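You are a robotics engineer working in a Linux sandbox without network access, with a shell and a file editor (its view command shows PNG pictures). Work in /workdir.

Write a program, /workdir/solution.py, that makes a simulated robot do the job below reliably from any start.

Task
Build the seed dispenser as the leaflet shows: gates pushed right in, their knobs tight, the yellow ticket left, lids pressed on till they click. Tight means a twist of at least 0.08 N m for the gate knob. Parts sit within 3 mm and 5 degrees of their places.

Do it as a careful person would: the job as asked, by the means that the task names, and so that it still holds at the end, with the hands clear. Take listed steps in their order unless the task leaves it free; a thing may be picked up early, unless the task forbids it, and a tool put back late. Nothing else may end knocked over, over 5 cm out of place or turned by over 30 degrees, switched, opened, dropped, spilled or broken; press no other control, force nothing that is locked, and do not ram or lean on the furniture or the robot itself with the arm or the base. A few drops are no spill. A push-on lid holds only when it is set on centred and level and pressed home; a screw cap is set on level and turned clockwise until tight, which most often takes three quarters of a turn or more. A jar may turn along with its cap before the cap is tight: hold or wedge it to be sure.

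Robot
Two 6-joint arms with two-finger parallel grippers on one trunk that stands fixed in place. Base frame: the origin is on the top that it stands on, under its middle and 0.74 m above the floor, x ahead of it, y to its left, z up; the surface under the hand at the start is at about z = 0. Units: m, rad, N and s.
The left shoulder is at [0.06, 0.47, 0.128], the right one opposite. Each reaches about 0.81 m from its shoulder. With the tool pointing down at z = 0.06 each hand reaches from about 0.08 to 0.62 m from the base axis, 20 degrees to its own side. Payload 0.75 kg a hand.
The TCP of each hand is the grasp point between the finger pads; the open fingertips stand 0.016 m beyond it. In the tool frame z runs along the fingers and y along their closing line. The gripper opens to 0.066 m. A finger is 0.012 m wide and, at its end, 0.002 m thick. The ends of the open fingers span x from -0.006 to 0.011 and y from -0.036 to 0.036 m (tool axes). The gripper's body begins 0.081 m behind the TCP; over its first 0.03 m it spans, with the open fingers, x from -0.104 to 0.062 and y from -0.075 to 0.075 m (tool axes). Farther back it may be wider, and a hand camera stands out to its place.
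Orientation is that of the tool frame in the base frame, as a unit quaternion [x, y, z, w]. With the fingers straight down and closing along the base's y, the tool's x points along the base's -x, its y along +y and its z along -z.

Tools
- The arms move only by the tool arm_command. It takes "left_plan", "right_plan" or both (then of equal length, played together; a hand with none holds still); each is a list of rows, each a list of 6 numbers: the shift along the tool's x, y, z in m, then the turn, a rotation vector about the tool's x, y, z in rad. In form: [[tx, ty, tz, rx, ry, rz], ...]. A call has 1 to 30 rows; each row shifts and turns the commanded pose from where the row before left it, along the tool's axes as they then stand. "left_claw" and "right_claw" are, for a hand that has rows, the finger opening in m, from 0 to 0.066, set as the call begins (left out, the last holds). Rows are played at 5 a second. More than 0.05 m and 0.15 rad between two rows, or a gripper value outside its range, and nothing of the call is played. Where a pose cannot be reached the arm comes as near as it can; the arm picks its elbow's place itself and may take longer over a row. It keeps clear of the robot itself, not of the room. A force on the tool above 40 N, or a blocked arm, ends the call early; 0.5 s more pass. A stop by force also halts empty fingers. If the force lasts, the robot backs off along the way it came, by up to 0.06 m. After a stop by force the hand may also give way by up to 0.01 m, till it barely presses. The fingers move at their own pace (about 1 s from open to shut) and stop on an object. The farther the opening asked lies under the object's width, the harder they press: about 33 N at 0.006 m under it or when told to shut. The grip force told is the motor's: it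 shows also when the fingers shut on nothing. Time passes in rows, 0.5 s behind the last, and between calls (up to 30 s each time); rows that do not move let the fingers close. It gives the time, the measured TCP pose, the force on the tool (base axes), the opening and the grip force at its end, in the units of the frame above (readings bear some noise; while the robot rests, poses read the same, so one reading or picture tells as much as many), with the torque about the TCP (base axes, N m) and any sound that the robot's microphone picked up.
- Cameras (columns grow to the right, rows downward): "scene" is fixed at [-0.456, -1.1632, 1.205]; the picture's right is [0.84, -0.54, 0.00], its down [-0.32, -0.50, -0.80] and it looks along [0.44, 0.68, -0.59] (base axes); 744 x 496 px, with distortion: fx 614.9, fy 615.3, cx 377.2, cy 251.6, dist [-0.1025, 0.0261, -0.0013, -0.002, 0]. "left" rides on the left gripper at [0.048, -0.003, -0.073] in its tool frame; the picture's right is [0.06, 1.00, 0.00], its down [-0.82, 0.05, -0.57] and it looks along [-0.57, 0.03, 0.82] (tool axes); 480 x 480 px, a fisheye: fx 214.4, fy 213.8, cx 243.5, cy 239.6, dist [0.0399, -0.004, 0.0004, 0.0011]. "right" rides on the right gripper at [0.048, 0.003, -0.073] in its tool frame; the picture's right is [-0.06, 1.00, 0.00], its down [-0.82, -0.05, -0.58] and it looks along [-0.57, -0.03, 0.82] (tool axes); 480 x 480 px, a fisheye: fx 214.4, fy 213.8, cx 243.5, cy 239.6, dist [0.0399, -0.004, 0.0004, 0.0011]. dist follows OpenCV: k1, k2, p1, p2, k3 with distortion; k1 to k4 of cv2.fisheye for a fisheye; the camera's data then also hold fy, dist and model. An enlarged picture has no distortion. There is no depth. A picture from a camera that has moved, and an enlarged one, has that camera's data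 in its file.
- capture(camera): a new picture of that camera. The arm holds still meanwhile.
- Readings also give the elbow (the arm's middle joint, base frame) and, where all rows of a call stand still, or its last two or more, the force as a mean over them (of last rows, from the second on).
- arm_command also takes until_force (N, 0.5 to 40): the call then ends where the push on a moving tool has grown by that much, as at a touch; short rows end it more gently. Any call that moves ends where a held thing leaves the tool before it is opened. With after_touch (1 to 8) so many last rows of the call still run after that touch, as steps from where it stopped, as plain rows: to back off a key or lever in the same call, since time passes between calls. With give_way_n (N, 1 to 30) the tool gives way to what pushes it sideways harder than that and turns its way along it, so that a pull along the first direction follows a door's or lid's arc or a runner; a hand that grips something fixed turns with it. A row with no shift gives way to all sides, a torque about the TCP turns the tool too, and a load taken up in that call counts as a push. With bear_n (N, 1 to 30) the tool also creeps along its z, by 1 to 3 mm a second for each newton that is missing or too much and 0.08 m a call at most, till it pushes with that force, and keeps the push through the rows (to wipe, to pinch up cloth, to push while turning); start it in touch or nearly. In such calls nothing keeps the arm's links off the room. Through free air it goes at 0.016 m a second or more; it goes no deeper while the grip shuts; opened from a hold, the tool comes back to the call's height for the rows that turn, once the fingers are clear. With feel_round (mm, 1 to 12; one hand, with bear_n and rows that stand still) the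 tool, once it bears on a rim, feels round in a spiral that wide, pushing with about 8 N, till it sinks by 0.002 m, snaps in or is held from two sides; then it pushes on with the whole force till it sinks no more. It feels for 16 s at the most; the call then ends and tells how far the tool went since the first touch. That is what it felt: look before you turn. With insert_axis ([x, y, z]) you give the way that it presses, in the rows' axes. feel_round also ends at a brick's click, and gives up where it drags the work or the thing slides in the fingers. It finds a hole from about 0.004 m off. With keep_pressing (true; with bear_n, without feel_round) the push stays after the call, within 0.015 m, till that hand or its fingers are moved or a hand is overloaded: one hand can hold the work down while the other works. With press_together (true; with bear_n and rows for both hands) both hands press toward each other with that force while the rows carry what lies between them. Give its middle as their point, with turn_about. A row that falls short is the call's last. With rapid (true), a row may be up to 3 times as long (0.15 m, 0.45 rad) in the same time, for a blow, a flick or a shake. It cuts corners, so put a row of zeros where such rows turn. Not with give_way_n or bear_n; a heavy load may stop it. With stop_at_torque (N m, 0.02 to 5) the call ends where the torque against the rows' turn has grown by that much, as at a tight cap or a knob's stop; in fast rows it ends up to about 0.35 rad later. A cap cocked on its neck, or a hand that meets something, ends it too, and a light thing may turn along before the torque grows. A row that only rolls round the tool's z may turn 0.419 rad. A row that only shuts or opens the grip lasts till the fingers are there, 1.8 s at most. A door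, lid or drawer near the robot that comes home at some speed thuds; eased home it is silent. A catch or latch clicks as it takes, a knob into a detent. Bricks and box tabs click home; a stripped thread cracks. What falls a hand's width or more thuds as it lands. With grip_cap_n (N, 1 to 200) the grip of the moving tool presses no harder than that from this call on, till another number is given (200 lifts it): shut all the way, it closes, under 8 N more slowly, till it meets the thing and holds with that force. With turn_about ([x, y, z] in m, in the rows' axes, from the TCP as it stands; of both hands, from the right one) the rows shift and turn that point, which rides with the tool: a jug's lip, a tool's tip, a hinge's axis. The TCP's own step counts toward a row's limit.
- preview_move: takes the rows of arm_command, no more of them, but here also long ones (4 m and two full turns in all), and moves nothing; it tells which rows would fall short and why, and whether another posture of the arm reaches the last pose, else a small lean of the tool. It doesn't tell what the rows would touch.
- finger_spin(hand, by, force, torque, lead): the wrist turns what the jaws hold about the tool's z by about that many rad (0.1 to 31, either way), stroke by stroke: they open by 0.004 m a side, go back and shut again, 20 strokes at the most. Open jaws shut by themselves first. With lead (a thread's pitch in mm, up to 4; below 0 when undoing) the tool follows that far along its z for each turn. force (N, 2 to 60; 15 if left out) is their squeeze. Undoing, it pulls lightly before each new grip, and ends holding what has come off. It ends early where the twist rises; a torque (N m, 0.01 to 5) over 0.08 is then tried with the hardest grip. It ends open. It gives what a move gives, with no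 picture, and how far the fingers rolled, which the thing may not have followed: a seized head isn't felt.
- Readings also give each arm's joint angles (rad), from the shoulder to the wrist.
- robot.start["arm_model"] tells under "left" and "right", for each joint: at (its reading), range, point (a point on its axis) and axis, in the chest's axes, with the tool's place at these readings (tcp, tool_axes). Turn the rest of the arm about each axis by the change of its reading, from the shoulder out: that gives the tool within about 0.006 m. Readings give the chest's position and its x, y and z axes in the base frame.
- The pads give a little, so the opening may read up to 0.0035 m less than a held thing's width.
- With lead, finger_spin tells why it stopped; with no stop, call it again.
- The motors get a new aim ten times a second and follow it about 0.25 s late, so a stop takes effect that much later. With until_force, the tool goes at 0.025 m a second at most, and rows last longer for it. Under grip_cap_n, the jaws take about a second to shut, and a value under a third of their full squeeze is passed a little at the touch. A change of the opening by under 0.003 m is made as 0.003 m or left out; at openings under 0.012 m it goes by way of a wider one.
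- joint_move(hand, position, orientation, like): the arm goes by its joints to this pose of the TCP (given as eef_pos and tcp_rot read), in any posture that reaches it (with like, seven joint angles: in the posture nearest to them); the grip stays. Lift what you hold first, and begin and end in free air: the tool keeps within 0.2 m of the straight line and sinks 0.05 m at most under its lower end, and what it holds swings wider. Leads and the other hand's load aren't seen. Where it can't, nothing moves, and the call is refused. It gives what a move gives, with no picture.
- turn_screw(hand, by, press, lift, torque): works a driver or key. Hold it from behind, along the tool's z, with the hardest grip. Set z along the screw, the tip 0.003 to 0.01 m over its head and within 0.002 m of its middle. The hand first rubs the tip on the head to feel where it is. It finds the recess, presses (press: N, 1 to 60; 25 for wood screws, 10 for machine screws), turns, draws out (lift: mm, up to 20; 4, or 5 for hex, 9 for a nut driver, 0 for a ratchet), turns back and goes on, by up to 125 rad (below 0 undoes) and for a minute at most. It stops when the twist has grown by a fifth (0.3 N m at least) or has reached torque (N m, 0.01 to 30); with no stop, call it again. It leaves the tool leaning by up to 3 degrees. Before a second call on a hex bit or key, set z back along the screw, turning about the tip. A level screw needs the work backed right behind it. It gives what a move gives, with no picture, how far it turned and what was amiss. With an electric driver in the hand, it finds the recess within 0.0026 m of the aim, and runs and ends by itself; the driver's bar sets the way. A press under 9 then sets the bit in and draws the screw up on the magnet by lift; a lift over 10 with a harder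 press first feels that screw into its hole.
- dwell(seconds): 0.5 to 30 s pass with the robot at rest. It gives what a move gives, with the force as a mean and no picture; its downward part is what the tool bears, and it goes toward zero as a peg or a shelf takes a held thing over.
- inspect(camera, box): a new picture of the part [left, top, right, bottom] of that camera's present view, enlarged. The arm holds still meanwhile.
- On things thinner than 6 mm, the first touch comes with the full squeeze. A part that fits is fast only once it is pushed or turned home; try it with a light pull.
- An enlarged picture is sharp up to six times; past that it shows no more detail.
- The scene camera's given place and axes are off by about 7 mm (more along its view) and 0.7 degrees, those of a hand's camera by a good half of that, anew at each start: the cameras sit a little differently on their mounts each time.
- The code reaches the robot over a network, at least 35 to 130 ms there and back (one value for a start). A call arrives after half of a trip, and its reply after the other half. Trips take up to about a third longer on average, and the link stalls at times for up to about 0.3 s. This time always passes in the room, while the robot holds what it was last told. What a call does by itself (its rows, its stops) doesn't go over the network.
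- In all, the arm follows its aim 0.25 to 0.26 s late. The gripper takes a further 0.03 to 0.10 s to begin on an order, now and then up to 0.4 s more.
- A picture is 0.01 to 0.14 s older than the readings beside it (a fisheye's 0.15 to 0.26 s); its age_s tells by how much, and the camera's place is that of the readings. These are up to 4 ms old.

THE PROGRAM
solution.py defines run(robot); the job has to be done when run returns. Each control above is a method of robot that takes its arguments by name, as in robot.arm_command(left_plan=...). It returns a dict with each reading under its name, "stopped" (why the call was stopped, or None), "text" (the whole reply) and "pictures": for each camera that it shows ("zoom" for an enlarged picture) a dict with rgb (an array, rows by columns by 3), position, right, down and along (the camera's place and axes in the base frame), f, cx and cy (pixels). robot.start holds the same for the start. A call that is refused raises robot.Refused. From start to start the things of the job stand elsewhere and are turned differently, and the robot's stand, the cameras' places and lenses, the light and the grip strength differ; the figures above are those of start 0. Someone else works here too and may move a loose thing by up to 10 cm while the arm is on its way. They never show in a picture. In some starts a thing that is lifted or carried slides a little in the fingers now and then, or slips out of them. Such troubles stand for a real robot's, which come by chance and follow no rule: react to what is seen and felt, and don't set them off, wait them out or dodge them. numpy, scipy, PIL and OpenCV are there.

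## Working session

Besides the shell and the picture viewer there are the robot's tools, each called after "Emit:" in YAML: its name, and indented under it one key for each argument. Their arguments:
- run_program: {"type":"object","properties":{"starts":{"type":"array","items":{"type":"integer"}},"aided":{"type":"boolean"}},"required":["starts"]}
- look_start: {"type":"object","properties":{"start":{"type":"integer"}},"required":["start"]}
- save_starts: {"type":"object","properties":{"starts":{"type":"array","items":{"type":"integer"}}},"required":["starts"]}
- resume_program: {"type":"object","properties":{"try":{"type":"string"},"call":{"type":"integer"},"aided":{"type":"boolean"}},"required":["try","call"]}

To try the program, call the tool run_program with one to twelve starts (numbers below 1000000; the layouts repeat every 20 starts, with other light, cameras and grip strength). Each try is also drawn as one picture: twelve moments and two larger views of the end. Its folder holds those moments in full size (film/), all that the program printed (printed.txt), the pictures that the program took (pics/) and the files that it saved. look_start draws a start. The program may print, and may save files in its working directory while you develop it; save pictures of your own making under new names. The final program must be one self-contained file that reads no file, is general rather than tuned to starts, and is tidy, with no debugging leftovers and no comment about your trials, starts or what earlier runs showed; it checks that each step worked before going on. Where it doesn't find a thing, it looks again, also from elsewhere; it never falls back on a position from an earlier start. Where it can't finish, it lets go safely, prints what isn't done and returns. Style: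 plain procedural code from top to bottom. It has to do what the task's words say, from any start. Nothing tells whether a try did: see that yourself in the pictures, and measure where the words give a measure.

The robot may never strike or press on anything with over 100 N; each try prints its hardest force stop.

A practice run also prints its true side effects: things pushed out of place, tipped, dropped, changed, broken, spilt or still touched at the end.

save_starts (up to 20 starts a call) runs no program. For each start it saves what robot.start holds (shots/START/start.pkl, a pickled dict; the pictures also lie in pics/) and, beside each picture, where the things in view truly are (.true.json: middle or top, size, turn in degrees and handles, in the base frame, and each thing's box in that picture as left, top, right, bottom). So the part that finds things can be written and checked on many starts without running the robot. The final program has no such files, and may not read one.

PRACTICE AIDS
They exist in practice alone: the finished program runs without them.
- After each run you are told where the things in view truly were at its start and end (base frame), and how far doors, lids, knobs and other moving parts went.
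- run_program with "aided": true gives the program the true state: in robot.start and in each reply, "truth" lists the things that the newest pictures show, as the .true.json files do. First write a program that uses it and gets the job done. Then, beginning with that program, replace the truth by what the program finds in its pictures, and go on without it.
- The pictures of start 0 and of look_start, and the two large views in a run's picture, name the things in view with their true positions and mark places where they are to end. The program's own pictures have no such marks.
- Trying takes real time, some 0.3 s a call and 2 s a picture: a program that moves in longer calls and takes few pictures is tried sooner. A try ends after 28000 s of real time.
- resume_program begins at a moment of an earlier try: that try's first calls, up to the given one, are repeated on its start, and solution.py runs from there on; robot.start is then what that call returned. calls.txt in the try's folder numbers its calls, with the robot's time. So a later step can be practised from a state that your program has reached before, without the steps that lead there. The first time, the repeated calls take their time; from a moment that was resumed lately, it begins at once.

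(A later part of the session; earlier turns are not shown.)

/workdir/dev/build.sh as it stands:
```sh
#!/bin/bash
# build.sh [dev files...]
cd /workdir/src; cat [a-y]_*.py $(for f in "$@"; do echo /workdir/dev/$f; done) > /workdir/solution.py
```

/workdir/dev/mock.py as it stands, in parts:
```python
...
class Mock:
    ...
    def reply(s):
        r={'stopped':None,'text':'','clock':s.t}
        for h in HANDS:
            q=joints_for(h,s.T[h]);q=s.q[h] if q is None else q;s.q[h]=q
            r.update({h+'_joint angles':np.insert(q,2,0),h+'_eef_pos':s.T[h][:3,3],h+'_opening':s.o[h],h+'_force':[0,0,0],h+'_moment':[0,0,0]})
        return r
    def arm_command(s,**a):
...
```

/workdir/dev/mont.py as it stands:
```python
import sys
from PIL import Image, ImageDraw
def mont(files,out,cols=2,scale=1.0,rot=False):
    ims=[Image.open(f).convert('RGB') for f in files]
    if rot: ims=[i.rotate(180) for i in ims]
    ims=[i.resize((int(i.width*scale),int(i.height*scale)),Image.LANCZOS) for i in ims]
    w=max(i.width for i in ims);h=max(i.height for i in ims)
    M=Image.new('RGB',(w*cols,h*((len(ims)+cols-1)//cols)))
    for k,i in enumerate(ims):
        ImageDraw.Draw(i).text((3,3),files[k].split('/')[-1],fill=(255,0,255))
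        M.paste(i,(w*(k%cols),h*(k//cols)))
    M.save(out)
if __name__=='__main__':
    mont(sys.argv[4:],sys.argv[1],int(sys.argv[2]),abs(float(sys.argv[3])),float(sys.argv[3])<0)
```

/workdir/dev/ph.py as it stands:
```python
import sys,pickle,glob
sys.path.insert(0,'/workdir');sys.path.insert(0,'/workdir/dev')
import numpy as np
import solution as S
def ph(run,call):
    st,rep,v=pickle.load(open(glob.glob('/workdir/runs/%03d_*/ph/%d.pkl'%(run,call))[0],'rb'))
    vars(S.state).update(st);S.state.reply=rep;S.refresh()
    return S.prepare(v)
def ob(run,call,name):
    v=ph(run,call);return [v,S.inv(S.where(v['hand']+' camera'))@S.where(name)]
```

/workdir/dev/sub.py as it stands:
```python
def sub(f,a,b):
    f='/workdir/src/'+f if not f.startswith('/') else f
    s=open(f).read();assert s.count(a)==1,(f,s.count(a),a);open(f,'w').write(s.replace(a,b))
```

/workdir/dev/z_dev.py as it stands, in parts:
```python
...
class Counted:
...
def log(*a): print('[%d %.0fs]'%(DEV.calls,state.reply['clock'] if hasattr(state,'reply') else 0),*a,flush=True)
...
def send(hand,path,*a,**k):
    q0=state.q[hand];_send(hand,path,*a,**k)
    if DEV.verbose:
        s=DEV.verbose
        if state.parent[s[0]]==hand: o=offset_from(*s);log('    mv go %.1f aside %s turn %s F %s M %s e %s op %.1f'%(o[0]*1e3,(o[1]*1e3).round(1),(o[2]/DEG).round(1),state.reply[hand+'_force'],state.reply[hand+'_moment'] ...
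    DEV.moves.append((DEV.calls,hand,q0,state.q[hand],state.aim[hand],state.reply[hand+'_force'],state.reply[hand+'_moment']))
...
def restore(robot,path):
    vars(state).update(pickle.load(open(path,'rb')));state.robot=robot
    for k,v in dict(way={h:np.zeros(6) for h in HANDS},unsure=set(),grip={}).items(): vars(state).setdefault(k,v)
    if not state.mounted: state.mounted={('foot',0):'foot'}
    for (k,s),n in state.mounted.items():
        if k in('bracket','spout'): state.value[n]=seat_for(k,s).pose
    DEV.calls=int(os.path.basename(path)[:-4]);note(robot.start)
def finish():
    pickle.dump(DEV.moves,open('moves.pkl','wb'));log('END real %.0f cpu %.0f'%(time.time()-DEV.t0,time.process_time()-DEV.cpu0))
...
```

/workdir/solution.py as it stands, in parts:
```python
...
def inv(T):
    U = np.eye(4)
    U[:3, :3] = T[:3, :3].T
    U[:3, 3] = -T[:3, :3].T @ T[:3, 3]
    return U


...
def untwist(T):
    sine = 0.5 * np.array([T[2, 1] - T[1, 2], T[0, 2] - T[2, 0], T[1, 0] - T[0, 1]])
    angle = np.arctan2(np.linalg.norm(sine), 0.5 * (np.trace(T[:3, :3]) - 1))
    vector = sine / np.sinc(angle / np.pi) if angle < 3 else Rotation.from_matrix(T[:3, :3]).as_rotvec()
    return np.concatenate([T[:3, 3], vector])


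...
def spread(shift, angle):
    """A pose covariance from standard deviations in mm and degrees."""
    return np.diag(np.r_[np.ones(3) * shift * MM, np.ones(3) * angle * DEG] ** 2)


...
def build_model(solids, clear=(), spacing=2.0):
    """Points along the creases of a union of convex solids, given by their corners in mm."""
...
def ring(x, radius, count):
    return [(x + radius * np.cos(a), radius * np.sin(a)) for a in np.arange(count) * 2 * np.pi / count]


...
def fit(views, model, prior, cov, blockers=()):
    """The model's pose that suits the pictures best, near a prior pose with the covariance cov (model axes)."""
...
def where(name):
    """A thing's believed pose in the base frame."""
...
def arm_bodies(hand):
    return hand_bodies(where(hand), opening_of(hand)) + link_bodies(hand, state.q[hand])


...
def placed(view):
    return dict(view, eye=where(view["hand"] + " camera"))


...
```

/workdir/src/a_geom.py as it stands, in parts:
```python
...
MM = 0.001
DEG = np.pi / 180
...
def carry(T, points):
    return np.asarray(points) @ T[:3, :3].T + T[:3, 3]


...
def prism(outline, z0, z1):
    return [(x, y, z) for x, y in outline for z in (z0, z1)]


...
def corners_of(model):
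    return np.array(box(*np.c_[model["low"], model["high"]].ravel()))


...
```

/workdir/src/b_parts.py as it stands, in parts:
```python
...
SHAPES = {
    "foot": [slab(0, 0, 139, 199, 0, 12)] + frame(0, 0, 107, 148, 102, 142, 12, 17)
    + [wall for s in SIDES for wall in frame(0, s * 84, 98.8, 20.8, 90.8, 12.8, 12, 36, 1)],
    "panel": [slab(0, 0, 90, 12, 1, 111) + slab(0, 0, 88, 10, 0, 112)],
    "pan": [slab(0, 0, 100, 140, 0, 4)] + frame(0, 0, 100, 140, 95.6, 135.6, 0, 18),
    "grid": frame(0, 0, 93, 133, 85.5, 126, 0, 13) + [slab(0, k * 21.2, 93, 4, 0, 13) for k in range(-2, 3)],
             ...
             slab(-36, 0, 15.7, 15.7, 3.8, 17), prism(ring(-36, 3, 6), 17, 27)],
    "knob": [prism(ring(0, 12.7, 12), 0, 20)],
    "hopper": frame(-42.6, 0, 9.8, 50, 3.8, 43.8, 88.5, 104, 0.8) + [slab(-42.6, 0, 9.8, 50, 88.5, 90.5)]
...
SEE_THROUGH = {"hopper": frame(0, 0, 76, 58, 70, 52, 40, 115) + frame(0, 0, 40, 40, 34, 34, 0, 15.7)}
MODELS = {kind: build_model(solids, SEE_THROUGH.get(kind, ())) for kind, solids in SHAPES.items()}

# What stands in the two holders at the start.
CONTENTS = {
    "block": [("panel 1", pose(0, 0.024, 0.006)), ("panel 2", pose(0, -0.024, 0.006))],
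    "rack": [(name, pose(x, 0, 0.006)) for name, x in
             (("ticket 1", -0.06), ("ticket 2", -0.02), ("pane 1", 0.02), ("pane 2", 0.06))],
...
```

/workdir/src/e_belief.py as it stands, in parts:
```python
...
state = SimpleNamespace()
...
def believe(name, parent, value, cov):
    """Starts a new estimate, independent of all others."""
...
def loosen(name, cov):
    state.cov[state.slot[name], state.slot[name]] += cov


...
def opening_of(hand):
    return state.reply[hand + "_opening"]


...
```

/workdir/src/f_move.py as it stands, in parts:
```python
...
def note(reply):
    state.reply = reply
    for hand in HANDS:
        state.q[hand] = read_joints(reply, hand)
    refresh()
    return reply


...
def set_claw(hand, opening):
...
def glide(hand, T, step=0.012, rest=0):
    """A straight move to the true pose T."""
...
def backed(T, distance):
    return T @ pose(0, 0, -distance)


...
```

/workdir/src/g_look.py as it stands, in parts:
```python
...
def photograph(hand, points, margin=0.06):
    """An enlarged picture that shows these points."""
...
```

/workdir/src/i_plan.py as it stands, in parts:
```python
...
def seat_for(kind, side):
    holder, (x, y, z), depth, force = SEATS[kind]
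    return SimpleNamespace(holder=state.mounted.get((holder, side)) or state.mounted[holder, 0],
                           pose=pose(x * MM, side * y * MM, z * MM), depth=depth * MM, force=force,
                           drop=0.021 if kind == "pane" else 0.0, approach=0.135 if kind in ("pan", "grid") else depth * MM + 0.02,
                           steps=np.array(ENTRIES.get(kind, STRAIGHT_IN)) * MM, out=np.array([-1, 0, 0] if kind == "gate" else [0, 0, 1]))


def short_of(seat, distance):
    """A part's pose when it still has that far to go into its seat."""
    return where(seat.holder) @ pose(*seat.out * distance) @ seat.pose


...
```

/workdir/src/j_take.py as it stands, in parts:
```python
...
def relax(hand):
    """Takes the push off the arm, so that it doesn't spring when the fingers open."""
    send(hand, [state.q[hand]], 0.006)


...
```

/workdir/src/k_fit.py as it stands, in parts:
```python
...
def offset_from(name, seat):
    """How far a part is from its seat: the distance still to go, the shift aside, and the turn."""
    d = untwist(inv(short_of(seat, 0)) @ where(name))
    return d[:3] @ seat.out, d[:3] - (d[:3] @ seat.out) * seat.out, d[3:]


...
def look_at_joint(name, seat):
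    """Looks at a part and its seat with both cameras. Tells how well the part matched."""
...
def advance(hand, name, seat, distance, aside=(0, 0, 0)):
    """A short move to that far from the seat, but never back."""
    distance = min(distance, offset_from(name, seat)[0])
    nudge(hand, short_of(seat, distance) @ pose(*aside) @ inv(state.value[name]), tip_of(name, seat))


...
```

View /tmp/a.png

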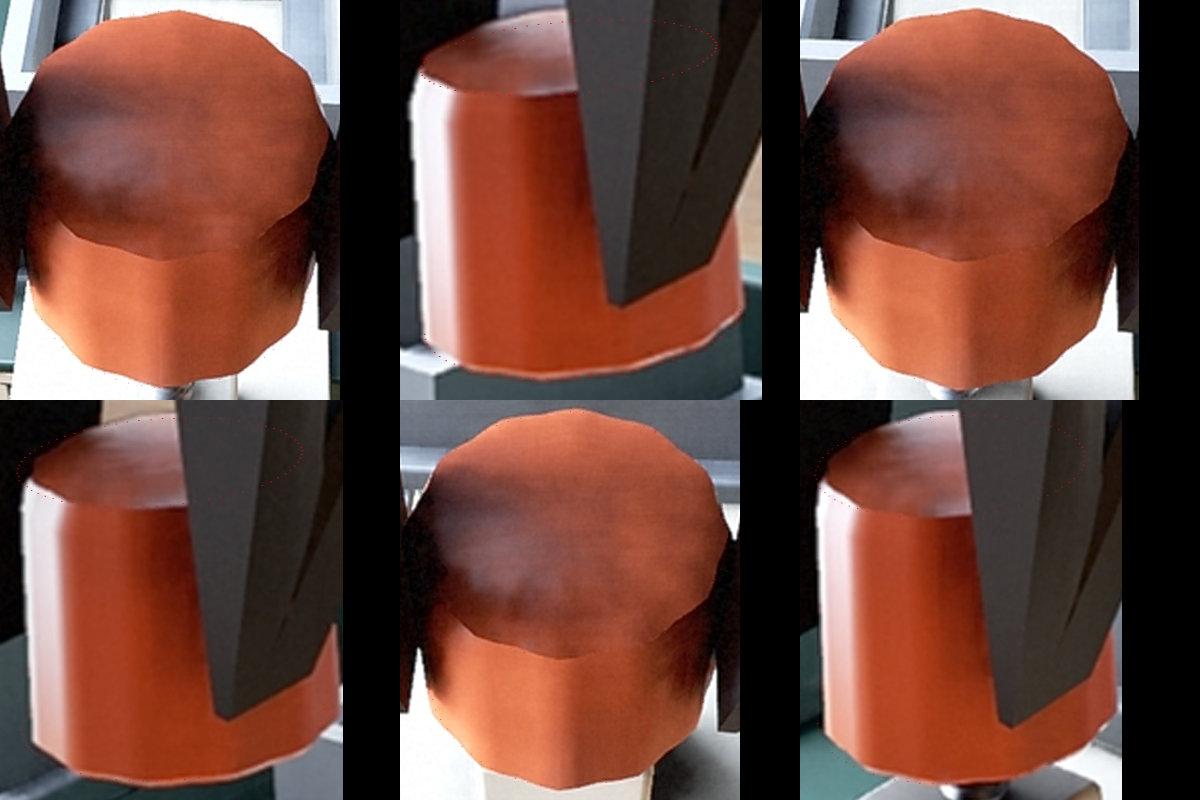

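```bash
cd /workdir/dev && cat > v2.py <<'E'
from ph import *
from solution import *
from tools import overlay,sheet
def pair(run,a,b,name):
    va=ph(run,a);vb=ph(run,b);return [placed(va),placed(vb)],where(name),arm_bodies('left')[:2]
def one(run,a,name):
    va=ph(run,a);return [placed(va)],where(name),arm_bodies(va['hand'])[:2]
sets=[pair(20,497,498,'knob 1'),pair(20,501,502,'knob 1'),pair(20,509,510,'knob 1'),one(20,463,'knob 1'),one(20,486,'knob 1'),one(20,484,'knob 1')]
best=[]
for n in(12,24):
 for r in(12.6,13):
  for h in(17,18,19):
    for rt in(11.7,12.1,12.5):
        m=build_model([[(x,y,0) for x,y in ring(0,r,n)]+[(x,y,h) for x,y in ring(0,rt,n)]],spacing=1)
        k=np.abs(m['tangents'][:,2])<.5;m['points']=m['points'][k];m['tangents']=m['tangents'][k]
        f=[fit(v,m,T,spread(2,(1,1,10 if n==12 else .1)),b) for v,T,b in sets]
        best.append((round(np.mean([x['match'] for x in f]),2),n,r,h,rt,f,m))
best.sort(key=lambda b:-b[0])
for b in best[:8]: print(b[:5],np.round([x['match'] for x in b[5]],2),[(untwist(inv(s[1])@x['pose'])*[1e3,1e3,1e3,57,57,57]).round(1)[[0,1,2,5]] for x,s in zip(b[5],sets)][2:])
E
python v2.py
```

```text
(np.float64(0.64), 12, 13, 19, 12.1) [0.68 0.49 0.5  0.81 0.68 0.71] [array([-0.5, -0.1,  1.5, -0. ]), array([ 0.1,  1.1,  0. , -1.3]), array([ 1.3, -0.7, -0.3, -0.1]), array([ 1.6, -0.2,  1.1, -0.4])]
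(np.float64(0.62), 12, 13, 19, 12.5) [0.53 0.6  0.59 0.71 0.65 0.64] [array([-0.3, -0.1,  1.2, -0.3]), array([ 0.2,  1.7, -2.6, -1.6]), array([ 1.7, -1. , -2.3, -0.2]), array([ 2.3, -0.6, -1.8, -0.4])]
(np.float64(0.61), 12, 13, 18, 12.1) [0.55 0.48 0.42 0.79 0.69 0.72] [array([-0.4, -0.1,  1.3, -0.3]), array([ 0.1,  0.7,  1.3, -1.3]), array([ 0.9, -0.5,  1.2,  0. ]), array([ 1.3, -0. ,  2.5, -0.3])]
(np.float64(0.6), 12, 12.6, 18, 11.7) [0.41 0.5  0.5  0.81 0.69 0.72] [array([-3. , -0.3,  6. , -0.4]), array([ 0.1, -0.6,  4.7, -1.3]), array([-0.4,  0.1,  4.3, -0. ]), array([-0.2,  0.6,  6.5, -0.3])]
(np.float64(0.59), 12, 13, 18, 12.5) [0.58 0.46 0.47 0.71 0.64 0.66] [array([-0.5, -0.1,  1.2,  0.2]), array([ 0.1,  1.2, -0.9, -1.1]), array([ 1.3, -0.8, -0.7, -0.2]), array([ 1.8, -0.3,  0.1, -0.5])]
(np.float64(0.59), 12, 13, 19, 11.7) [0.64 0.46 0.43 0.71 0.64 0.67] [array([-0.4, -0.2,  1.6,  0.1]), array([ 0.1,  0.4,  2.9, -1.4]), array([ 0.7, -0.4,  2.1,  0.3]), array([ 1. ,  0.1,  4. , -0.1])]
(np.float64(0.58), 12, 12.6, 19, 11.7) [0.51 0.42 0.41 0.8  0.66 0.68] [array([-0.6, -0.5,  1.4,  0.5]), array([ 0.1, -0.3,  3.5, -1.4]), array([-0. , -0.2,  2.9, -0.1]), array([ 0.2,  0.4,  5.1, -0.4])]
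(np.float64(0.57), 12, 12.6, 18, 12.1) [0.45 0.5  0.48 0.71 0.65 0.65] [array([-2.7, -0.2,  5. , -0.6]), array([ 0.1,  0. ,  2.1, -1.6]), array([ 0.1, -0.2,  2.3, -0.2]), array([ 0.5,  0.2,  3.6, -0.3])]
```

```bash
cd /workdir && cat > /tmp/e.py <<'E'
import sys;sys.path.insert(0,'/workdir/dev')
from sub import sub
sub('b_parts.py','"knob": [prism(ring(0, 12.7, 12), 0, 20)]','"knob": [[(x, y, z) for radius, z in ((13, 0), (12.1, 19)) for x, y in ring(0, radius, 12)]]')
sub('b_parts.py','''for kind, solids in SHAPES.items()}
''','''for kind, solids in SHAPES.items()}
# Only the knob's rims show as edges, not its flutes.
MODELS["knob"] = build_model(SHAPES["knob"], spacing=1.0)
RIMS = np.abs(MODELS["knob"]["tangents"][:, 2]) < 0.5
MODELS["knob"].update({key: MODELS["knob"][key][RIMS] for key in ("points", "tangents")})
''')
E
python /tmp/e.py && cat > dev/exp5.py <<'E'
def run(robot):
    robot=Counted(robot);restore(robot,'/workdir/runs/020_start1/ck/508.pkl')
    h,n='left','knob 1';seat=seat_for('knob',-1)
    def st(t): log(t,'z %.1f'%(offset_from(n,seat)[0]*1e3),'xy',(inv(short_of(seat,0))@where(h))[:2,3]*1e3,'q6 %.3f'%state.q[h][5],'e',((state.aim[h]-state.q[h])/DEG).round(2),'F',state.reply['left_force'],'M',state.reply['left_moment'],'op %.1f'%(opening_of(h)*1e3),state.reply['left_gripper_force'])
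    loosen(n,spread(1,1));look_at_joint(n,seat);st('start')
    for d in(4,2,1,0):
        advance(h,n,seat,d*MM);st('down')
    look_at_joint(n,seat)
    def roll(a,step=.0375):
        q=state.aim[h].copy();q[5]-=a;send(h,[q],step)
    tight=False
    for stroke in range(6):
        while state.aim[h][5]>-2.5 and not tight:
            roll(.4,.035);st('roll')
            tight=abs((state.aim[h]-state.q[h])[5])>1.5*DEG
        set_claw(h,.04);st('open')
        if tight: break
        roll(state.aim[h][5]-2.5,.09);st('back')
        if stroke in(0,1,2,3):
            v=photograph('right',carry(short_of(seat,0),corners_of(MODELS['knob'])),.15)
        set_claw(h,0);st('shut')
    believe(n,seat.holder,seat.pose,spread((1,1,3),(1,1,10)))
    glide(h,backed(where(h),.045),.009,rest=2)
    look_at_joint(n,seat);finish()
E
dev/build.sh z_dev.py exp5.py
```

```text
(no output)
```

Emit:
resume_program:
  try: "020_start1"
  call: 508

```text
start 1: the program ran to its end; ended at 801 s after 119 calls; force stops 0; side effects: dsp knob0 is still touched; picture: runs/021_start1/film.png
truly, at the start (base frame, m): dispenser foot middle [0.421, 0.105, 0.018], turned -88.0 degrees; bin bracket middle [0.247, 0.308, 0.024], turned -114.0 degrees; spill pan middle [0.415, 0.282, 0.009], turned 0.0 degrees; spill grid middle [0.6, 0.226, 0.007], turned -109.0 degrees; side panel middle [0.451, 0.434, 0.062], turned -67.0 degrees; spout housing middle [0.361, -0.05, 0.032], turned -80.0 degrees; slide gate middle [0.273, 0.138, 0.014], turned -105.0 degrees; seed hopper middle [0.489, -0.049, 0.058], turned -91.0 degrees; hopper pane middle [0.449, -0.253, 0.037], turned -86.0 degrees; chia price ticket middle [0.37, -0.258, 0.029], turned -86.0 degrees; side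 panel middle [0.469, 0.39, 0.062], turned -67.0 degrees; spout housing middle [0.367, -0.147, 0.032], turned -98.0 degrees; slide gate middle [0.268, 0.064, 0.014], turned -90.0 degrees; seed hopper middle [0.469, -0.141, 0.058], turned -96.0 degrees; hopper pane middle [0.489, -0.25, 0.037], turned -86.0 degrees; flax price ticket middle [0.41, -0.256, 0.029], turned -86.0 degrees
truly, at the end (base frame, m): dispenser foot middle [0.421, 0.105, 0.018], turned -88.0 degrees; bin bracket middle [0.421, 0.104, 0.123], turned -88.0 degrees; spill pan middle [0.421, 0.104, 0.021], turned 92.0 degrees; spill grid middle [0.422, 0.104, 0.023], turned -88.0 degrees; side panel middle [0.424, 0.021, 0.068], turned -88.0 degrees; spout housing middle [0.414, 0.149, 0.125], turned -88.0 degrees; slide gate middle [0.395, 0.059, 0.191], turned -88.0 degrees; seed hopper middle [0.489, -0.049, 0.058], turned -91.0 degrees; hopper pane middle [0.449, -0.253, 0.037], turned -86.0 degrees; chia price ticket middle [0.37, -0.258, 0.029], turned -86.0 degrees; side panel middle [0.418, 0.189, 0.068], turned -88.0 degrees; spout housing middle [0.417, 0.06, 0.169], turned -88.0 degrees; slide gate middle [0.392, 0.148, 0.147], turned -88.0 degrees; seed hopper middle [0.469, -0.141, 0.058], turned -96.0 degrees; hopper pane middle [0.489, -0.25, 0.037], turned -86.0 degrees; flax price ticket middle [0.41, -0.256, 0.029], turned -86.0 degrees
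 roll z -7.6 xy [1.26 3.49] q6 1.307 e [-0.17 -0.3   0.13  0.03 -0.13 -0.4 ] F [3.1, -3.6, 1.7] M [0.1, 0.1, 0.02] op 24.8 32.9
[610 780s] roll z -7.4 xy [0.86 3.54] q6 0.909 e [-0.18 -0.28  0.11 -0.03 -0.18 -0.52] F [1.6, -2.9, 1.6] M [0.16, 0.05, 0.02] op 24.8 32.8
[611 781s] roll z -7.6 xy [0.32 3.08] q6 0.506 e [-0.26 -0.3   0.13 -0.02 -0.17 -0.34] F [-1.0, 1.5, -0.3] M [-0.09, -0.12, 0.01] op 24.8 33.0
[612 783s] roll z -7.2 xy [-0.61  2.15] q6 0.105 e [-0.41 -0.27  0.16 -0.03 -0.11 -0.29] F [1.2, -2.7, 1.3] M [0.06, 0.04, 0.02] op 24.8 33.0
[613 784s] roll z -7.3 xy [-1.04  1.69] q6 -0.290 e [-0.5  -0.29  0.17  0.04 -0.09 -0.57] F [-1.3, 0.8, -0.4] M [-0.09, -0.09, 0.02] op 24.8 32.7
[614 785s] roll z -7.1 xy [-1.62  1.42] q6 -0.695 e [-0.54 -0.29  0.21 -0.04 -0.16 -0.29] F [-1.1, 1.1, -0.6] M [-0.15, -0.02, 0.03] op 24.8 33.0
[615 786s] roll z -7.1 xy [-2.09  1.31] q6 -1.089 e [-0.6  -0.28  0.19 -0.04 -0.19 -0.63] F [-2.1, 1.6, 0.7] M [-0.15, 0.06, -0.01] op 24.8 32.9
[616 787s] roll z -7.3 xy [-3.36  1.33] q6 -1.494 e [-0.72 -0.26  0.12 -0.04 -0.33 -0.34] F [-0.5, -1.7, 1.0] M [0.11, 0.13, 0.03] op 24.8 33.5
[617 788s] roll z -7.5 xy [-3.44  0.44] q6 -1.890 e [-0.78 -0.3   0.14 -0.02 -0.16 -0.57] F [1.5, -3.9, 1.8] M [0.11, 0.11, 0.04] op 24.8 33.4
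[618 790s] roll z -7.4 xy [-3.38  1.02] q6 -2.293 e [-0.73 -0.28  0.14 -0.04 -0.29 -0.4 ] F [-0.2, -1.9, 0.2] M [0.15, 0.08, 0.0] op 24.8 33.3
[619 791s] roll z -7.5 xy [-2.88  1.37] q6 -2.693 e [-0.67 -0.29  0.13 -0.02 -0.29 -0.4 ] F [0.1, -1.8, 0.4] M [0.15, 0.13, 0.01] op 24.8 33.2
[621 793s] open z -7.4 xy [-0.16  2.93] q6 -2.698 e [-0.31 -0.27  0.11 -0.04 -0.21 -0.11] F [-0.7, 0.1, 0.5] M [0.03, 0.04, 0.0] op 39.8 0.1
[622 796s] back z -7.5 xy [0.38 2.99] q6 2.496 e [-0.28 -0.28  0.11  0.03 -0.15  0.23] F [-0.9, 0.4, -1.2] M [-0.07, -0.07, 0.01] op 39.8 0.0
[624 798s] shut z -7.5 xy [0.17 2.81] q6 2.503 e [-0.31 -0.27  0.1   0.02 -0.13 -0.17] F [3.1, -4.2, 2.0] M [0.07, 0.09, -0.03] op 23.2 32.7
[627 800s]   NO MATCH #13 l ['foot', 'pan', 'bracket', 'grid', 'panel 1', 'panel 2', 'gate 1', 'gate 2', 'spout 1', 'spout 2'] 0.2805970508191002
[627 800s]   NO MATCH #14 l ['gate 1'] 0.047980433338025846
[627 800s]   NO MATCH #15 r ['foot', 'pan', 'bracket', 'grid', 'panel 1', 'panel 2', 'gate 1', 'gate 2', 'spout 1', 'spout 2'] 0.2803328847361179
[627 800s]   NO MATCH #16 r ['gate 1'] 0.17043120780821375
[627 800s]   LOOK knob 1 m=0.00 go 0.0 aside [0. 0. 0.] turn [0. 0. 0.]
[627 800s] END real 387 cpu 3
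```

```bash
cd /workdir && grep -v "accept" runs/021_start1/printed.txt | sed 's/ F \[[^]]*\]//' | cut -c1-150 | head -62; ls runs/021_start1/pics | grep png | tr '\n' ' '; python dev/mont.py /tmp/a.png 4 0.8 $(ls runs/021_start1/pics/*zoom.png | tail -10 | head -8)
```

```text
[510 661s]   LOOK knob 1 m=0.74 go 7.4 aside [-0.2 -0.6  0. ] turn [ 0.8 -1.7 -0.6]
[510 661s] start z 7.4 xy [-2.97 -0.61] q6 1.038 e [-0.32 -0.97 -0.05  0.    0.08 -0.24] M [-0.02, 0.06, 0.0] op 25.0 32.7
[511 662s] down z 7.0 xy [-2.9  -0.57] q6 1.038 e [-0.59 -0.91  0.42  0.45 -0.22 -0.3 ] M [0.11, 0.02, 0.01] op 25.0 33.0
[512 663s] down z 7.2 xy [-2.6  -0.04] q6 1.038 e [-0.51 -0.66  0.99  0.11 -0.64 -0.36] M [0.17, -0.11, 0.0] op 25.0 33.3
[513 664s] down z 6.5 xy [-3.54  0.02] q6 1.038 e [-0.61 -0.01  0.93 -0.01 -0.56 -0.41] M [0.34, 0.0, 0.0] op 25.0 32.7
[514 665s] down z 6.1 xy [-3.73  0.02] q6 1.033 e [-0.78  0.7   0.99 -0.02 -0.6  -0.23] M [0.39, 0.01, -0.02] op 25.0 33.5
[516 665s]   NO MATCH #10 r ['gate 1'] 0.3320611178122201
[516 665s]   LOOK knob 1 m=0.65 go 6.1 aside [-1.1 -0.3  0. ] turn [-0.7 -0.8 -0.5]
[517 667s] roll z 5.4 xy [-3.76  0.23] q6 0.644 e [-0.82  0.7   0.85  0.02 -0.51 -0.86] M [0.2, 0.04, -0.01] op 25.0 33.0
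[518 668s] roll z 5.2 xy [-3.5   0.67] q6 0.241 e [-0.79  0.84  0.58  0.04 -0.29 -0.69] M [0.31, -0.08, 0.07] op 25.0 33.0
[519 669s] roll z 5.0 xy [-2.94  0.8 ] q6 -0.161 e [-0.74  0.8   0.61  0.05 -0.27 -0.57] M [0.14, -0.1, 0.02] op 25.0 32.6
[520 670s] roll z 4.8 xy [-2.62  0.81] q6 -0.559 e [-0.71  0.81  0.55  0.02 -0.18 -0.69] M [0.22, 0.02, 0.02] op 25.0 32.8
[521 672s] roll z 4.6 xy [-2.34  1.08] q6 -0.960 e [-0.68  0.69  0.72  0.03 -0.4  -0.63] M [0.18, 0.04, 0.05] op 25.0 33.2
[522 673s] roll z 4.2 xy [-2.26  1.34] q6 -1.361 e [-0.66  0.71  0.63  0.04 -0.38 -0.57] M [0.24, 0.11, 0.03] op 25.0 33.0
[523 674s] roll z 4.0 xy [-1.91  1.29] q6 -1.759 e [-0.62  0.68  0.64  0.01 -0.36 -0.69] M [0.37, 0.09, 0.05] op 25.0 32.9
[524 675s] roll z 3.8 xy [-1.78  1.07] q6 -2.159 e [-0.62  0.68  0.61  0.01 -0.28 -0.69] M [0.33, 0.07, 0.03] op 25.0 33.1
[525 676s] roll z 3.8 xy [-1.81  0.76] q6 -2.559 e [-0.68  0.69  0.58  0.15 -0.2  -0.69] M [0.41, 0.0, 0.07] op 25.0 33.1
[527 678s] open z -0.8 xy [-0.27  2.54] q6 -2.564 e [-0.43  0.34  0.3   0.14 -0.22 -0.4 ] M [0.13, 0.04, 0.01] op 40.0 0.0
[528 682s] back z -3.9 xy [0.32 2.86] q6 2.501 e [-0.34  0.15  0.03  0.17  0.01 -0.06] M [-0.07, -0.07, -0.02] op 40.0 0.0
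[531 684s] shut z -4.2 xy [0.13 3.13] q6 2.506 e [-0.31  0.11  0.07  0.07 -0.1  -0.34] M [0.07, -0.03, -0.02] op 23.2 32.5
[532 685s] roll z -4.3 xy [0.71 2.83] q6 2.112 e [-0.26  0.01  0.23  0.04 -0.1  -0.69] M [0.16, 0.08, 0.03] op 23.2 33.3
[533 686s] roll z -4.3 xy [1.09 2.5 ] q6 1.709 e [-0.25  0.03  0.17  0.05  0.1  -0.52] M [0.3, -0.01, 0.03] op 23.2 33.0
[534 687s] roll z -4.2 xy [0.63 3.48] q6 1.314 e [-0.22  0.02  0.24  0.01 -0.26 -0.8 ] M [0.1, 0.05, 0.04] op 23.2 32.1
[535 688s] roll z -4.3 xy [0.59 3.08] q6 0.909 e [-0.26  0.01  0.23  0.04 -0.16 -0.52] M [0.13, 0.05, 0.03] op 23.2 32.7
[536 690s] roll z -4.3 xy [0.47 2.32] q6 0.513 e [-0.31  0.01  0.22  0.02  0.02 -0.74] M [0.22, 0.03, 0.02] op 23.2 32.8
[537 691s] roll z -4.2 xy [-0.21  2.65] q6 0.106 e [-0.4   0.03  0.22  0.14 -0.17 -0.34] M [0.19, 0.0, -0.01] op 23.2 33.4
[538 692s] roll z -4.4 xy [-1.14  1.49] q6 -0.286 e [-0.57  0.02  0.2   0.15 -0.02 -0.8 ] M [0.24, 0.03, 0.04] op 23.2 32.9
[539 693s] roll z -4.1 xy [-1.35  1.43] q6 -0.689 e [-0.55  0.02  0.25  0.04 -0.08 -0.63] M [0.19, 0.02, 0.01] op 23.2 33.1
[540 694s] roll z -4.2 xy [-1.63  1.34] q6 -1.084 e [-0.58  0.02  0.23  0.03 -0.1  -0.92] M [0.21, 0.07, 0.01] op 23.2 33.1
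[541 696s] roll z -4.5 xy [-2.39  1.5 ] q6 -1.492 e [-0.65  0.02  0.17  0.05 -0.21 -0.46] M [0.12, -0.06, 0.03] op 23.2 33.0
[542 697s] roll z -4.6 xy [-2.59  1.32] q6 -1.883 e [-0.67  0.03  0.15  0.04 -0.18 -0.97] M [0.01, 0.05, 0.01] op 23.2 33.1
[543 698s] roll z -4.8 xy [-2.47  1.47] q6 -2.290 e [-0.65  0.04  0.09  0.04 -0.15 -0.57] M [0.14, 0.13, 0.01] op 23.2 33.1
[544 699s] roll z -4.9 xy [-1.97  1.51] q6 -2.691 e [-0.65  0.04  0.07  0.16 -0.06 -0.52] M [0.08, -0.01, 0.04] op 23.2 33.3
[546 701s] open z -5.1 xy [0.72 3.31] q6 -2.697 e [-0.24  0.04  0.03  0.05 -0.02 -0.17] M [0.1, 0.01, -0.01] op 40.2 0.0
[547 705s] back z -5.4 xy [0.98 3.31] q6 2.501 e [-0.2  -0.05  0.13  0.02 -0.1  -0.06] M [0.03, 0.07, -0.01] op 40.2 0.1
[550 707s] shut z -5.4 xy [0.16 2.93] q6 2.503 e [-0.28 -0.04  0.11 -0.03 -0.12 -0.17] M [-0.03, -0.02, -0.01] op 24.8 33.0
[551 708s] roll z -5.4 xy [0.97 3.41] q6 2.112 e [-0.19 -0.05  0.12  0.02 -0.11 -0.69] M [0.07, 0.06, 0.03] op 24.8 32.4
[552 709s] roll z -5.7 xy [1.26 3.5 ] q6 1.710 e [-0.2  -0.1   0.15  0.13 -0.12 -0.57] M [0.08, -0.01, 0.02] op 24.8 33.0
[553 710s] roll z -5.7 xy [1.55 3.39] q6 1.311 e [-0.19 -0.09  0.13  0.14 -0.02 -0.63] M [0.1, -0.01, 0.03] op 24.8 32.5
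[554 712s] roll z -5.6 xy [1.23 3.44] q6 0.911 e [-0.17 -0.1   0.16  0.03 -0.11 -0.63] M [0.16, 0.08, 0.01] op 24.8 32.5
[555 713s] roll z -5.3 xy [0.87 2.9 ] q6 0.513 e [-0.25 -0.09  0.21  0.05 -0.07 -0.74] M [0.13, -0.01, 0.02] op 24.8 32.6
[556 714s] roll z -5.3 xy [-0.03  1.71] q6 0.108 e [-0.38 -0.09  0.19 -0.02  0.09 -0.46] M [0.24, 0.07, 0.03] op 24.8 33.9
[557 715s] roll z -5.0 xy [-1.03  2.08] q6 -0.291 e [-0.46 -0.12  0.32 -0.01 -0.28 -0.52] M [0.15, 0.04, 0.05] op 24.8 33.4
[558 716s] roll z -5.7 xy [-1.55  1.24] q6 -0.688 e [-0.58 -0.14  0.22  0.03 -0.08 -0.69] M [0.11, 0.08, 0.04] op 24.8 33.1
[559 717s] roll z -5.6 xy [-2.27  1.83] q6 -1.087 e [-0.6  -0.11  0.19  0.02 -0.3  -0.74] M [0.11, 0.0, 0.05] op 24.8 32.8
[560 718s] roll z -5.6 xy [-2.58  1.76] q6 -1.484 e [-0.61 -0.13  0.22 -0.04 -0.37 -0.92] M [-0.12, -0.03, 0.03] op 24.8 32.9
[561 720s] roll z -5.6 xy [-3.02  0.96] q6 -1.887 e [-0.71 -0.13  0.22 -0.03 -0.26 -0.74] M [0.12, 0.02, 0.03] op 24.8 33.6
[562 721s] roll z -5.7 xy [-2.81  0.7 ] q6 -2.286 e [-0.7  -0.12  0.18 -0.03 -0.13 -0.8 ] M [-0.01, 0.11, 0.03] op 24.8 32.9
[563 722s] roll z -5.9 xy [-2.07  1.24] q6 -2.690 e [-0.6  -0.13  0.17 -0.04 -0.14 -0.57] M [-0.08, -0.09, 0.08] op 24.8 32.9
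[565 724s] open z -4.6 xy [-0.61  2.9 ] q6 -2.695 e [-0.42 -0.13  0.41  0.14 -0.52 -0.29] M [-0.05, 0.05, -0.01] op 39.8 0.2
[566 728s] back z -6.8 xy [0.81 3.29] q6 2.496 e [-0.22 -0.13  0.    0.01 -0.02  0.23] M [0.03, 0.04, -0.04] op 39.8 0.0
[569 730s] shut z -6.5 xy [0.4  3.37] q6 2.499 e [-0.24 -0.17  0.12 -0.01 -0.22  0.06] M [-0.08, -0.05, -0.04] op 24.1 33.0
[570 731s] roll z -6.9 xy [0.98 3.29] q6 2.108 e [-0.2  -0.22  0.13  0.02 -0.13 -0.46] M [0.05, -0.02, 0.05] op 24.1 33.1
[571 732s] roll z -6.9 xy [0.96 3.3 ] q6 1.710 e [-0.2  -0.22  0.13  0.02 -0.13 -0.57] M [-0.03, -0.06, -0.02] op 24.1 32.7
[572 733s] roll z -6.9 xy [0.96 3.61] q6 1.306 e [-0.16 -0.22  0.13 -0.02 -0.19 -0.34] M [0.08, -0.04, 0.04] op 24.1 33.1
[573 734s] roll z -6.9 xy [1.15 3.63] q6 0.908 e [-0.17 -0.23  0.14  0.03 -0.17 -0.46] M [-0.01, -0.11, -0.01] op 24.1 32.9
[574 735s] roll z -6.8 xy [0.65 3.28] q6 0.504 e [-0.21 -0.22  0.15 -0.04 -0.17 -0.23] M [0.11, -0.06, 0.02] op 24.1 33.0
[575 736s] roll z -6.6 xy [-0.49  2.63] q6 0.108 e [-0.37 -0.2   0.15 -0.01 -0.19 -0.46] M [-0.02, -0.06, 0.03] op 24.1 33.1
[576 738s] roll z -6.3 xy [-1.57  2.06] q6 -0.288 e [-0.52 -0.18  0.17  0.03 -0.23 -0.69] M [-0.1, 0.03, 0.01] op 24.1 32.7
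[577 739s] roll z -6.3 xy [-1.9   1.91] q6 -0.686 e [-0.57 -0.2   0.21  0.03 -0.3  -0.8 ] M [-0.13, -0.02, 0.01] op 24.1 33.1
[578 740s] roll z -6.4 xy [-1.99  1.72] q6 -1.094 e [-0.57 -0.22  0.22 -0.02 -0.28 -0.34] M [0.01, -0.04, 0.02] op 24.1 33.2
[579 741s] roll z -6.6 xy [-2.96  1.97] q6 -1.491 e [-0.63 -0.24  0.21 -0.05 -0.5  -0.52] M [0.01, 0.06, 0.02] op 24.1 33.6
563_zoom.png 564_zoom.png 569_zoom.png 570_zoom.png 584_zoom.png 604_zoom.png 623_zoom.png 643_zoom.png 684_zoom.png 685_zoom.png 
```

View /tmp/a.png

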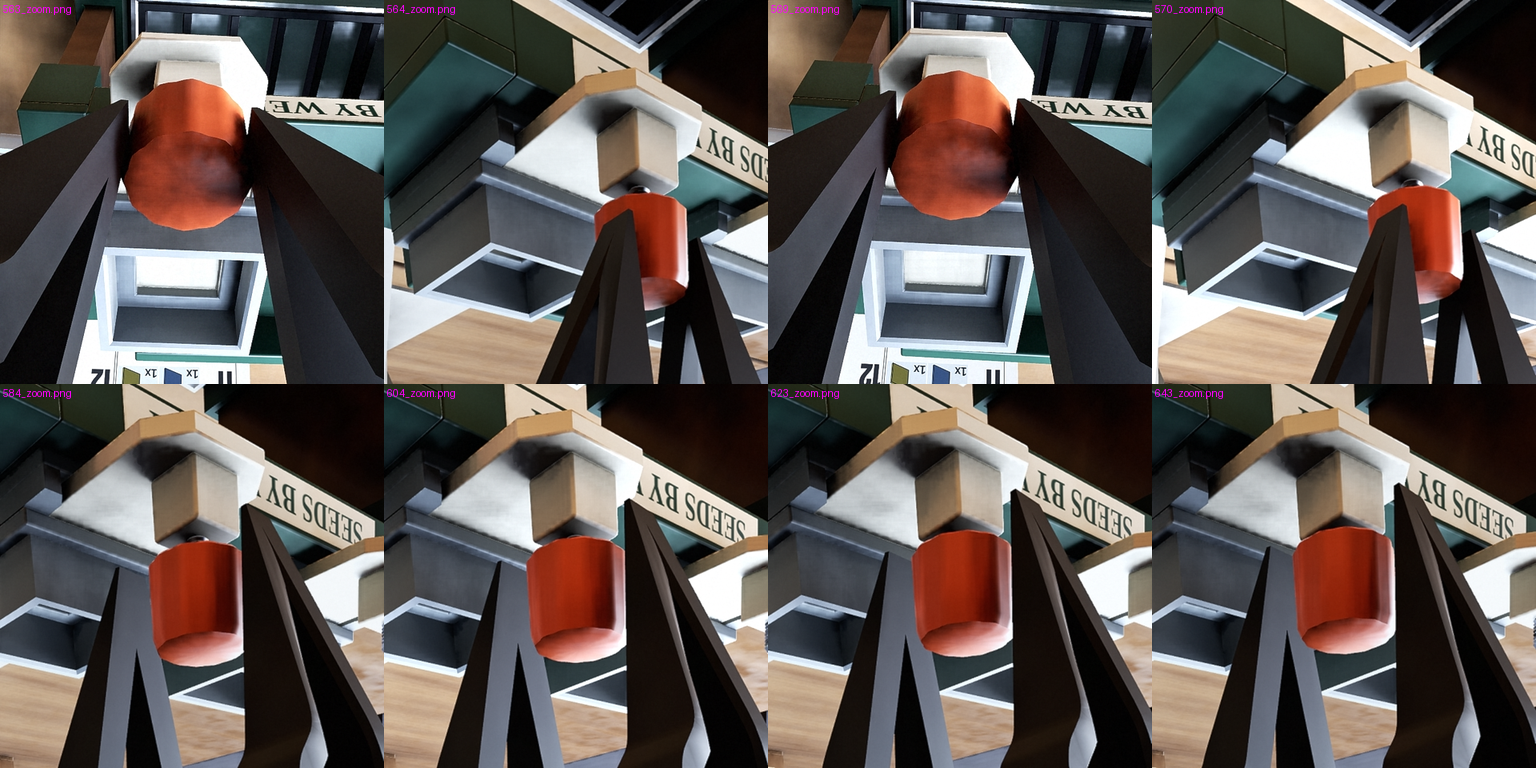

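```bash
cd /workdir && cat > dev/exp5.py <<'E'
def run(robot):
    robot=Counted(robot);restore(robot,'/workdir/runs/020_start1/ck/508.pkl')
    h,n='left','knob 1';seat=seat_for('knob',-1)
    def st(t): log(t,'z %.1f'%(offset_from(n,seat)[0]*1e3),'xy',(inv(short_of(seat,0))@where(h))[:2,3]*1e3,'q6 %.3f'%state.q[h][5],'e',((state.aim[h]-state.q[h])/DEG).round(2),'M',state.reply['left_moment'],'op %.1f'%(opening_of(h)*1e3),state.reply['stopped'])
    loosen(n,spread(1,1));look_at_joint(n,seat);st('start')
    for d in(5,4):
        advance(h,n,seat,d*MM);st('down')
    def roll(a,step,**k):
        c=int(np.ceil(abs(a)/step));r=note(robot.arm_command(left_plan=[[0,0,0,0,0,a/c]]*c,**k));state.aim[h]=state.aim[h]-np.r_[0,0,0,0,0,a];return r['stopped']
    for stroke in range(10):
        s=roll(state.aim[h][5]+2.8,.3 if stroke<5 else .19,stop_at_torque=.1);st('roll')
        if s: break
        if stroke==0: relax(h)
        set_claw(h,.038);st('open')
        roll(state.aim[h][5]-2.8,.41);st('back')
        v=photograph('right',carry(short_of(seat,0),corners_of(MODELS['knob'])),.15)
        set_claw(h,0);st('shut')
    print(state.reply['text'])
    state.aim[h]=state.q[h]
    v=photograph('right',carry(short_of(seat,0),corners_of(MODELS['knob'])),.15)
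    for k in range(3): send(h,[state.aim[h]]);st('rest')
    for k in range(25):
        if state.q[h][5]<-2.9:
            set_claw(h,.038);roll(-2,.4);set_claw(h,0)
        roll(.03 if k<15 else .1,.05);st('more')
    v=photograph('right',carry(short_of(seat,0),corners_of(MODELS['knob'])),.15)
    set_claw(h,.04);finish()
E
dev/build.sh z_dev.py exp5.py
```

```text
(no output)
```

Emit:
resume_program:
  try: "020_start1"
  call: 508

```text
start 1: the program ran to its end; ended at 777 s after 87 calls; force stops 0; side effects: none; picture: runs/022_start1/film.png
truly, at the start (base frame, m): dispenser foot middle [0.421, 0.105, 0.018], turned -88.0 degrees; bin bracket middle [0.247, 0.308, 0.024], turned -114.0 degrees; spill pan middle [0.415, 0.282, 0.009], turned 0.0 degrees; spill grid middle [0.6, 0.226, 0.007], turned -109.0 degrees; side panel middle [0.451, 0.434, 0.062], turned -67.0 degrees; spout housing middle [0.361, -0.05, 0.032], turned -80.0 degrees; slide gate middle [0.273, 0.138, 0.014], turned -105.0 degrees; seed hopper middle [0.489, -0.049, 0.058], turned -91.0 degrees; hopper pane middle [0.449, -0.253, 0.037], turned -86.0 degrees; chia price ticket middle [0.37, -0.258, 0.029], turned -86.0 degrees; side panel middle [0.469, 0.39, 0.062], turned -67.0 degrees; spout housing middle [0.367, -0.147, 0.032], turned -98.0 degrees; slide gate middle [0.268, 0.064, 0.014], turned -90.0 degrees; seed hopper middle [0.469, -0.141, 0.058], turned -96.0 degrees; hopper pane middle [0.489, -0.25, 0.037], turned -86.0 degrees; flax price ticket middle [0.41, -0.256, 0.029], turned -86.0 degrees
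truly, at the end (base frame, m): dispenser foot middle [0.421, 0.105, 0.018], turned -88.0 degrees; bin bracket middle [0.421, 0.105, 0.123], turned -88.0 degrees; spill pan middle [0.421, 0.104, 0.021], turned 92.0 degrees; spill grid middle [0.422, 0.104, 0.023], turned -88.0 degrees; side panel middle [0.424, 0.021, 0.068], turned -88.0 degrees; spout housing middle [0.414, 0.149, 0.125], turned -88.0 degrees; slide gate middle [0.396, 0.06, 0.147], turned -90.0 degrees; seed hopper middle [0.489, -0.049, 0.058], turned -91.0 degrees; hopper pane middle [0.449, -0.253, 0.037], turned -86.0 degrees; chia price ticket middle [0.37, -0.258, 0.029], turned -86.0 degrees; side panel middle [0.418, 0.189, 0.068], turned -88.0 degrees; spout housing middle [0.418, 0.06, 0.125], turned -89.0 degrees; slide gate middle [0.392, 0.148, 0.147], turned -88.0 degrees; seed hopper middle [0.469, -0.141, 0.058], turned -96.0 degrees; hopper pane middle [0.489, -0.25, 0.037], turned -86.0 degrees; flax price ticket middle [0.41, -0.256, 0.029], turned -86.0 degrees
, 0.11, 0.44] op 24.3 None
[575 759s] more z 6.6 xy [-4.04  0.4 ] q6 2.320 e [-0.01  0.04 -0.09 -0.   -0.08 -4.07] M [0.04, 0.13, 0.43] op 24.3 None
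[576 760s] more z 6.5 xy [-4.07 -0.1 ] q6 2.288 e [ 0.    0.02 -0.1  -0.11  0.04 -3.95] M [0.13, 0.07, 0.49] op 24.3 None
[577 761s] more z 6.4 xy [-4.19 -0.29] q6 2.265 e [-0.06  0.01 -0.09 -0.    0.05 -4.35] M [-0.01, 0.17, 0.5] op 24.3 None
[578 762s] more z 6.6 xy [-4.59 -0.25] q6 2.206 e [-0.1   0.02 -0.06 -0.01 -0.04 -2.69] M [0.04, 0.19, 0.29] op 24.1 None
[579 762s] more z 6.5 xy [-4.59 -0.56] q6 2.204 e [-0.11  0.02 -0.08 -0.02  0.05 -4.3 ] M [0.21, 0.14, 0.46] op 24.1 None
[580 763s] more z 6.6 xy [-4.49 -0.24] q6 2.187 e [-0.04  0.01 -0.06 -0.13 -0.03 -5.04] M [0.12, 0.21, 0.63] op 24.1 None
[581 764s] more z 6.7 xy [-5.1  -0.98] q6 2.129 e [-0.19  0.07 -0.11 -0.01  0.11 -3.44] M [0.07, 0.1, 0.36] op 24.0 None
[582 765s] more z 6.8 xy [-5.32 -0.54] q6 2.105 e [-0.15  0.05 -0.07 -0.1  -0.07 -3.78] M [-0.26, -0.04, 0.44] op 23.8 None
[583 766s] more z 6.9 xy [-6.06 -1.42] q6 2.026 e [-0.27  0.07 -0.07 -0.11  0.04 -4.98] M [-0.21, -0.12, 0.56] op 23.7 None
[584 767s] more z 7.7 xy [-7.18 -1.87] q6 1.888 e [-0.4   0.06  0.07 -0.11 -0.16 -2.81] M [-0.18, -0.06, 0.29] op 22.6 None
[585 768s] more z 7.9 xy [-7.81 -2.42] q6 1.819 e [-0.49  0.07  0.1  -0.13 -0.14 -4.58] M [-0.16, -0.12, 0.51] op 22.1 None
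[586 769s] more z 7.6 xy [-9.29 -3.54] q6 1.686 e [-0.7   0.06  0.06 -0.12 -0.06 -2.69] M [0.02, 0.01, 0.24] op 20.1 None
[587 769s]    > arm_command stopped in row 2 (left hand): the held thing left the tool; the commanded pose is now the measured one
[587 770s] more z 7.9 xy [-16.38  -7.27] q6 1.559 e [-1.48  0.13 -0.01 -0.4  -0.16 -1.15] M [-0.1, -0.1, 0.02] op 0.0 stopped in row 2 (left hand): the held thing left the tool; the commanded pose is now the measured one
[588 771s] more z 7.8 xy [-16.64  -8.1 ] q6 1.464 e [-1.55  0.1   0.03 -0.42 -0.04 -1.43] M [-0.05, -0.11, -0.01] op 0.0 None
[589 772s] more z 7.8 xy [-16.64  -8.41] q6 1.365 e [-1.56  0.11  0.02 -0.43  0.06 -1.49] M [0.0, -0.1, 0.02] op 0.0 None
[590 773s] more z 7.4 xy [-17.05  -8.07] q6 1.262 e [-1.54  0.11 -0.06 -0.53 -0.02 -1.32] M [-0.09, -0.09, -0.01] op 0.0 None
[591 774s] more z 7.4 xy [-17.18  -8.17] q6 1.166 e [-1.57  0.11 -0.06 -0.5  -0.02 -1.55] M [0.05, 0.03, 0.01] op 0.0 None
[592 775s] more z 7.4 xy [-17.37  -8.17] q6 1.066 e [-1.59  0.11 -0.07 -0.51 -0.03 -1.55] M [0.07, 0.05, 0.06] op 0.0 None
[595 777s] END real 183 cpu 1
```

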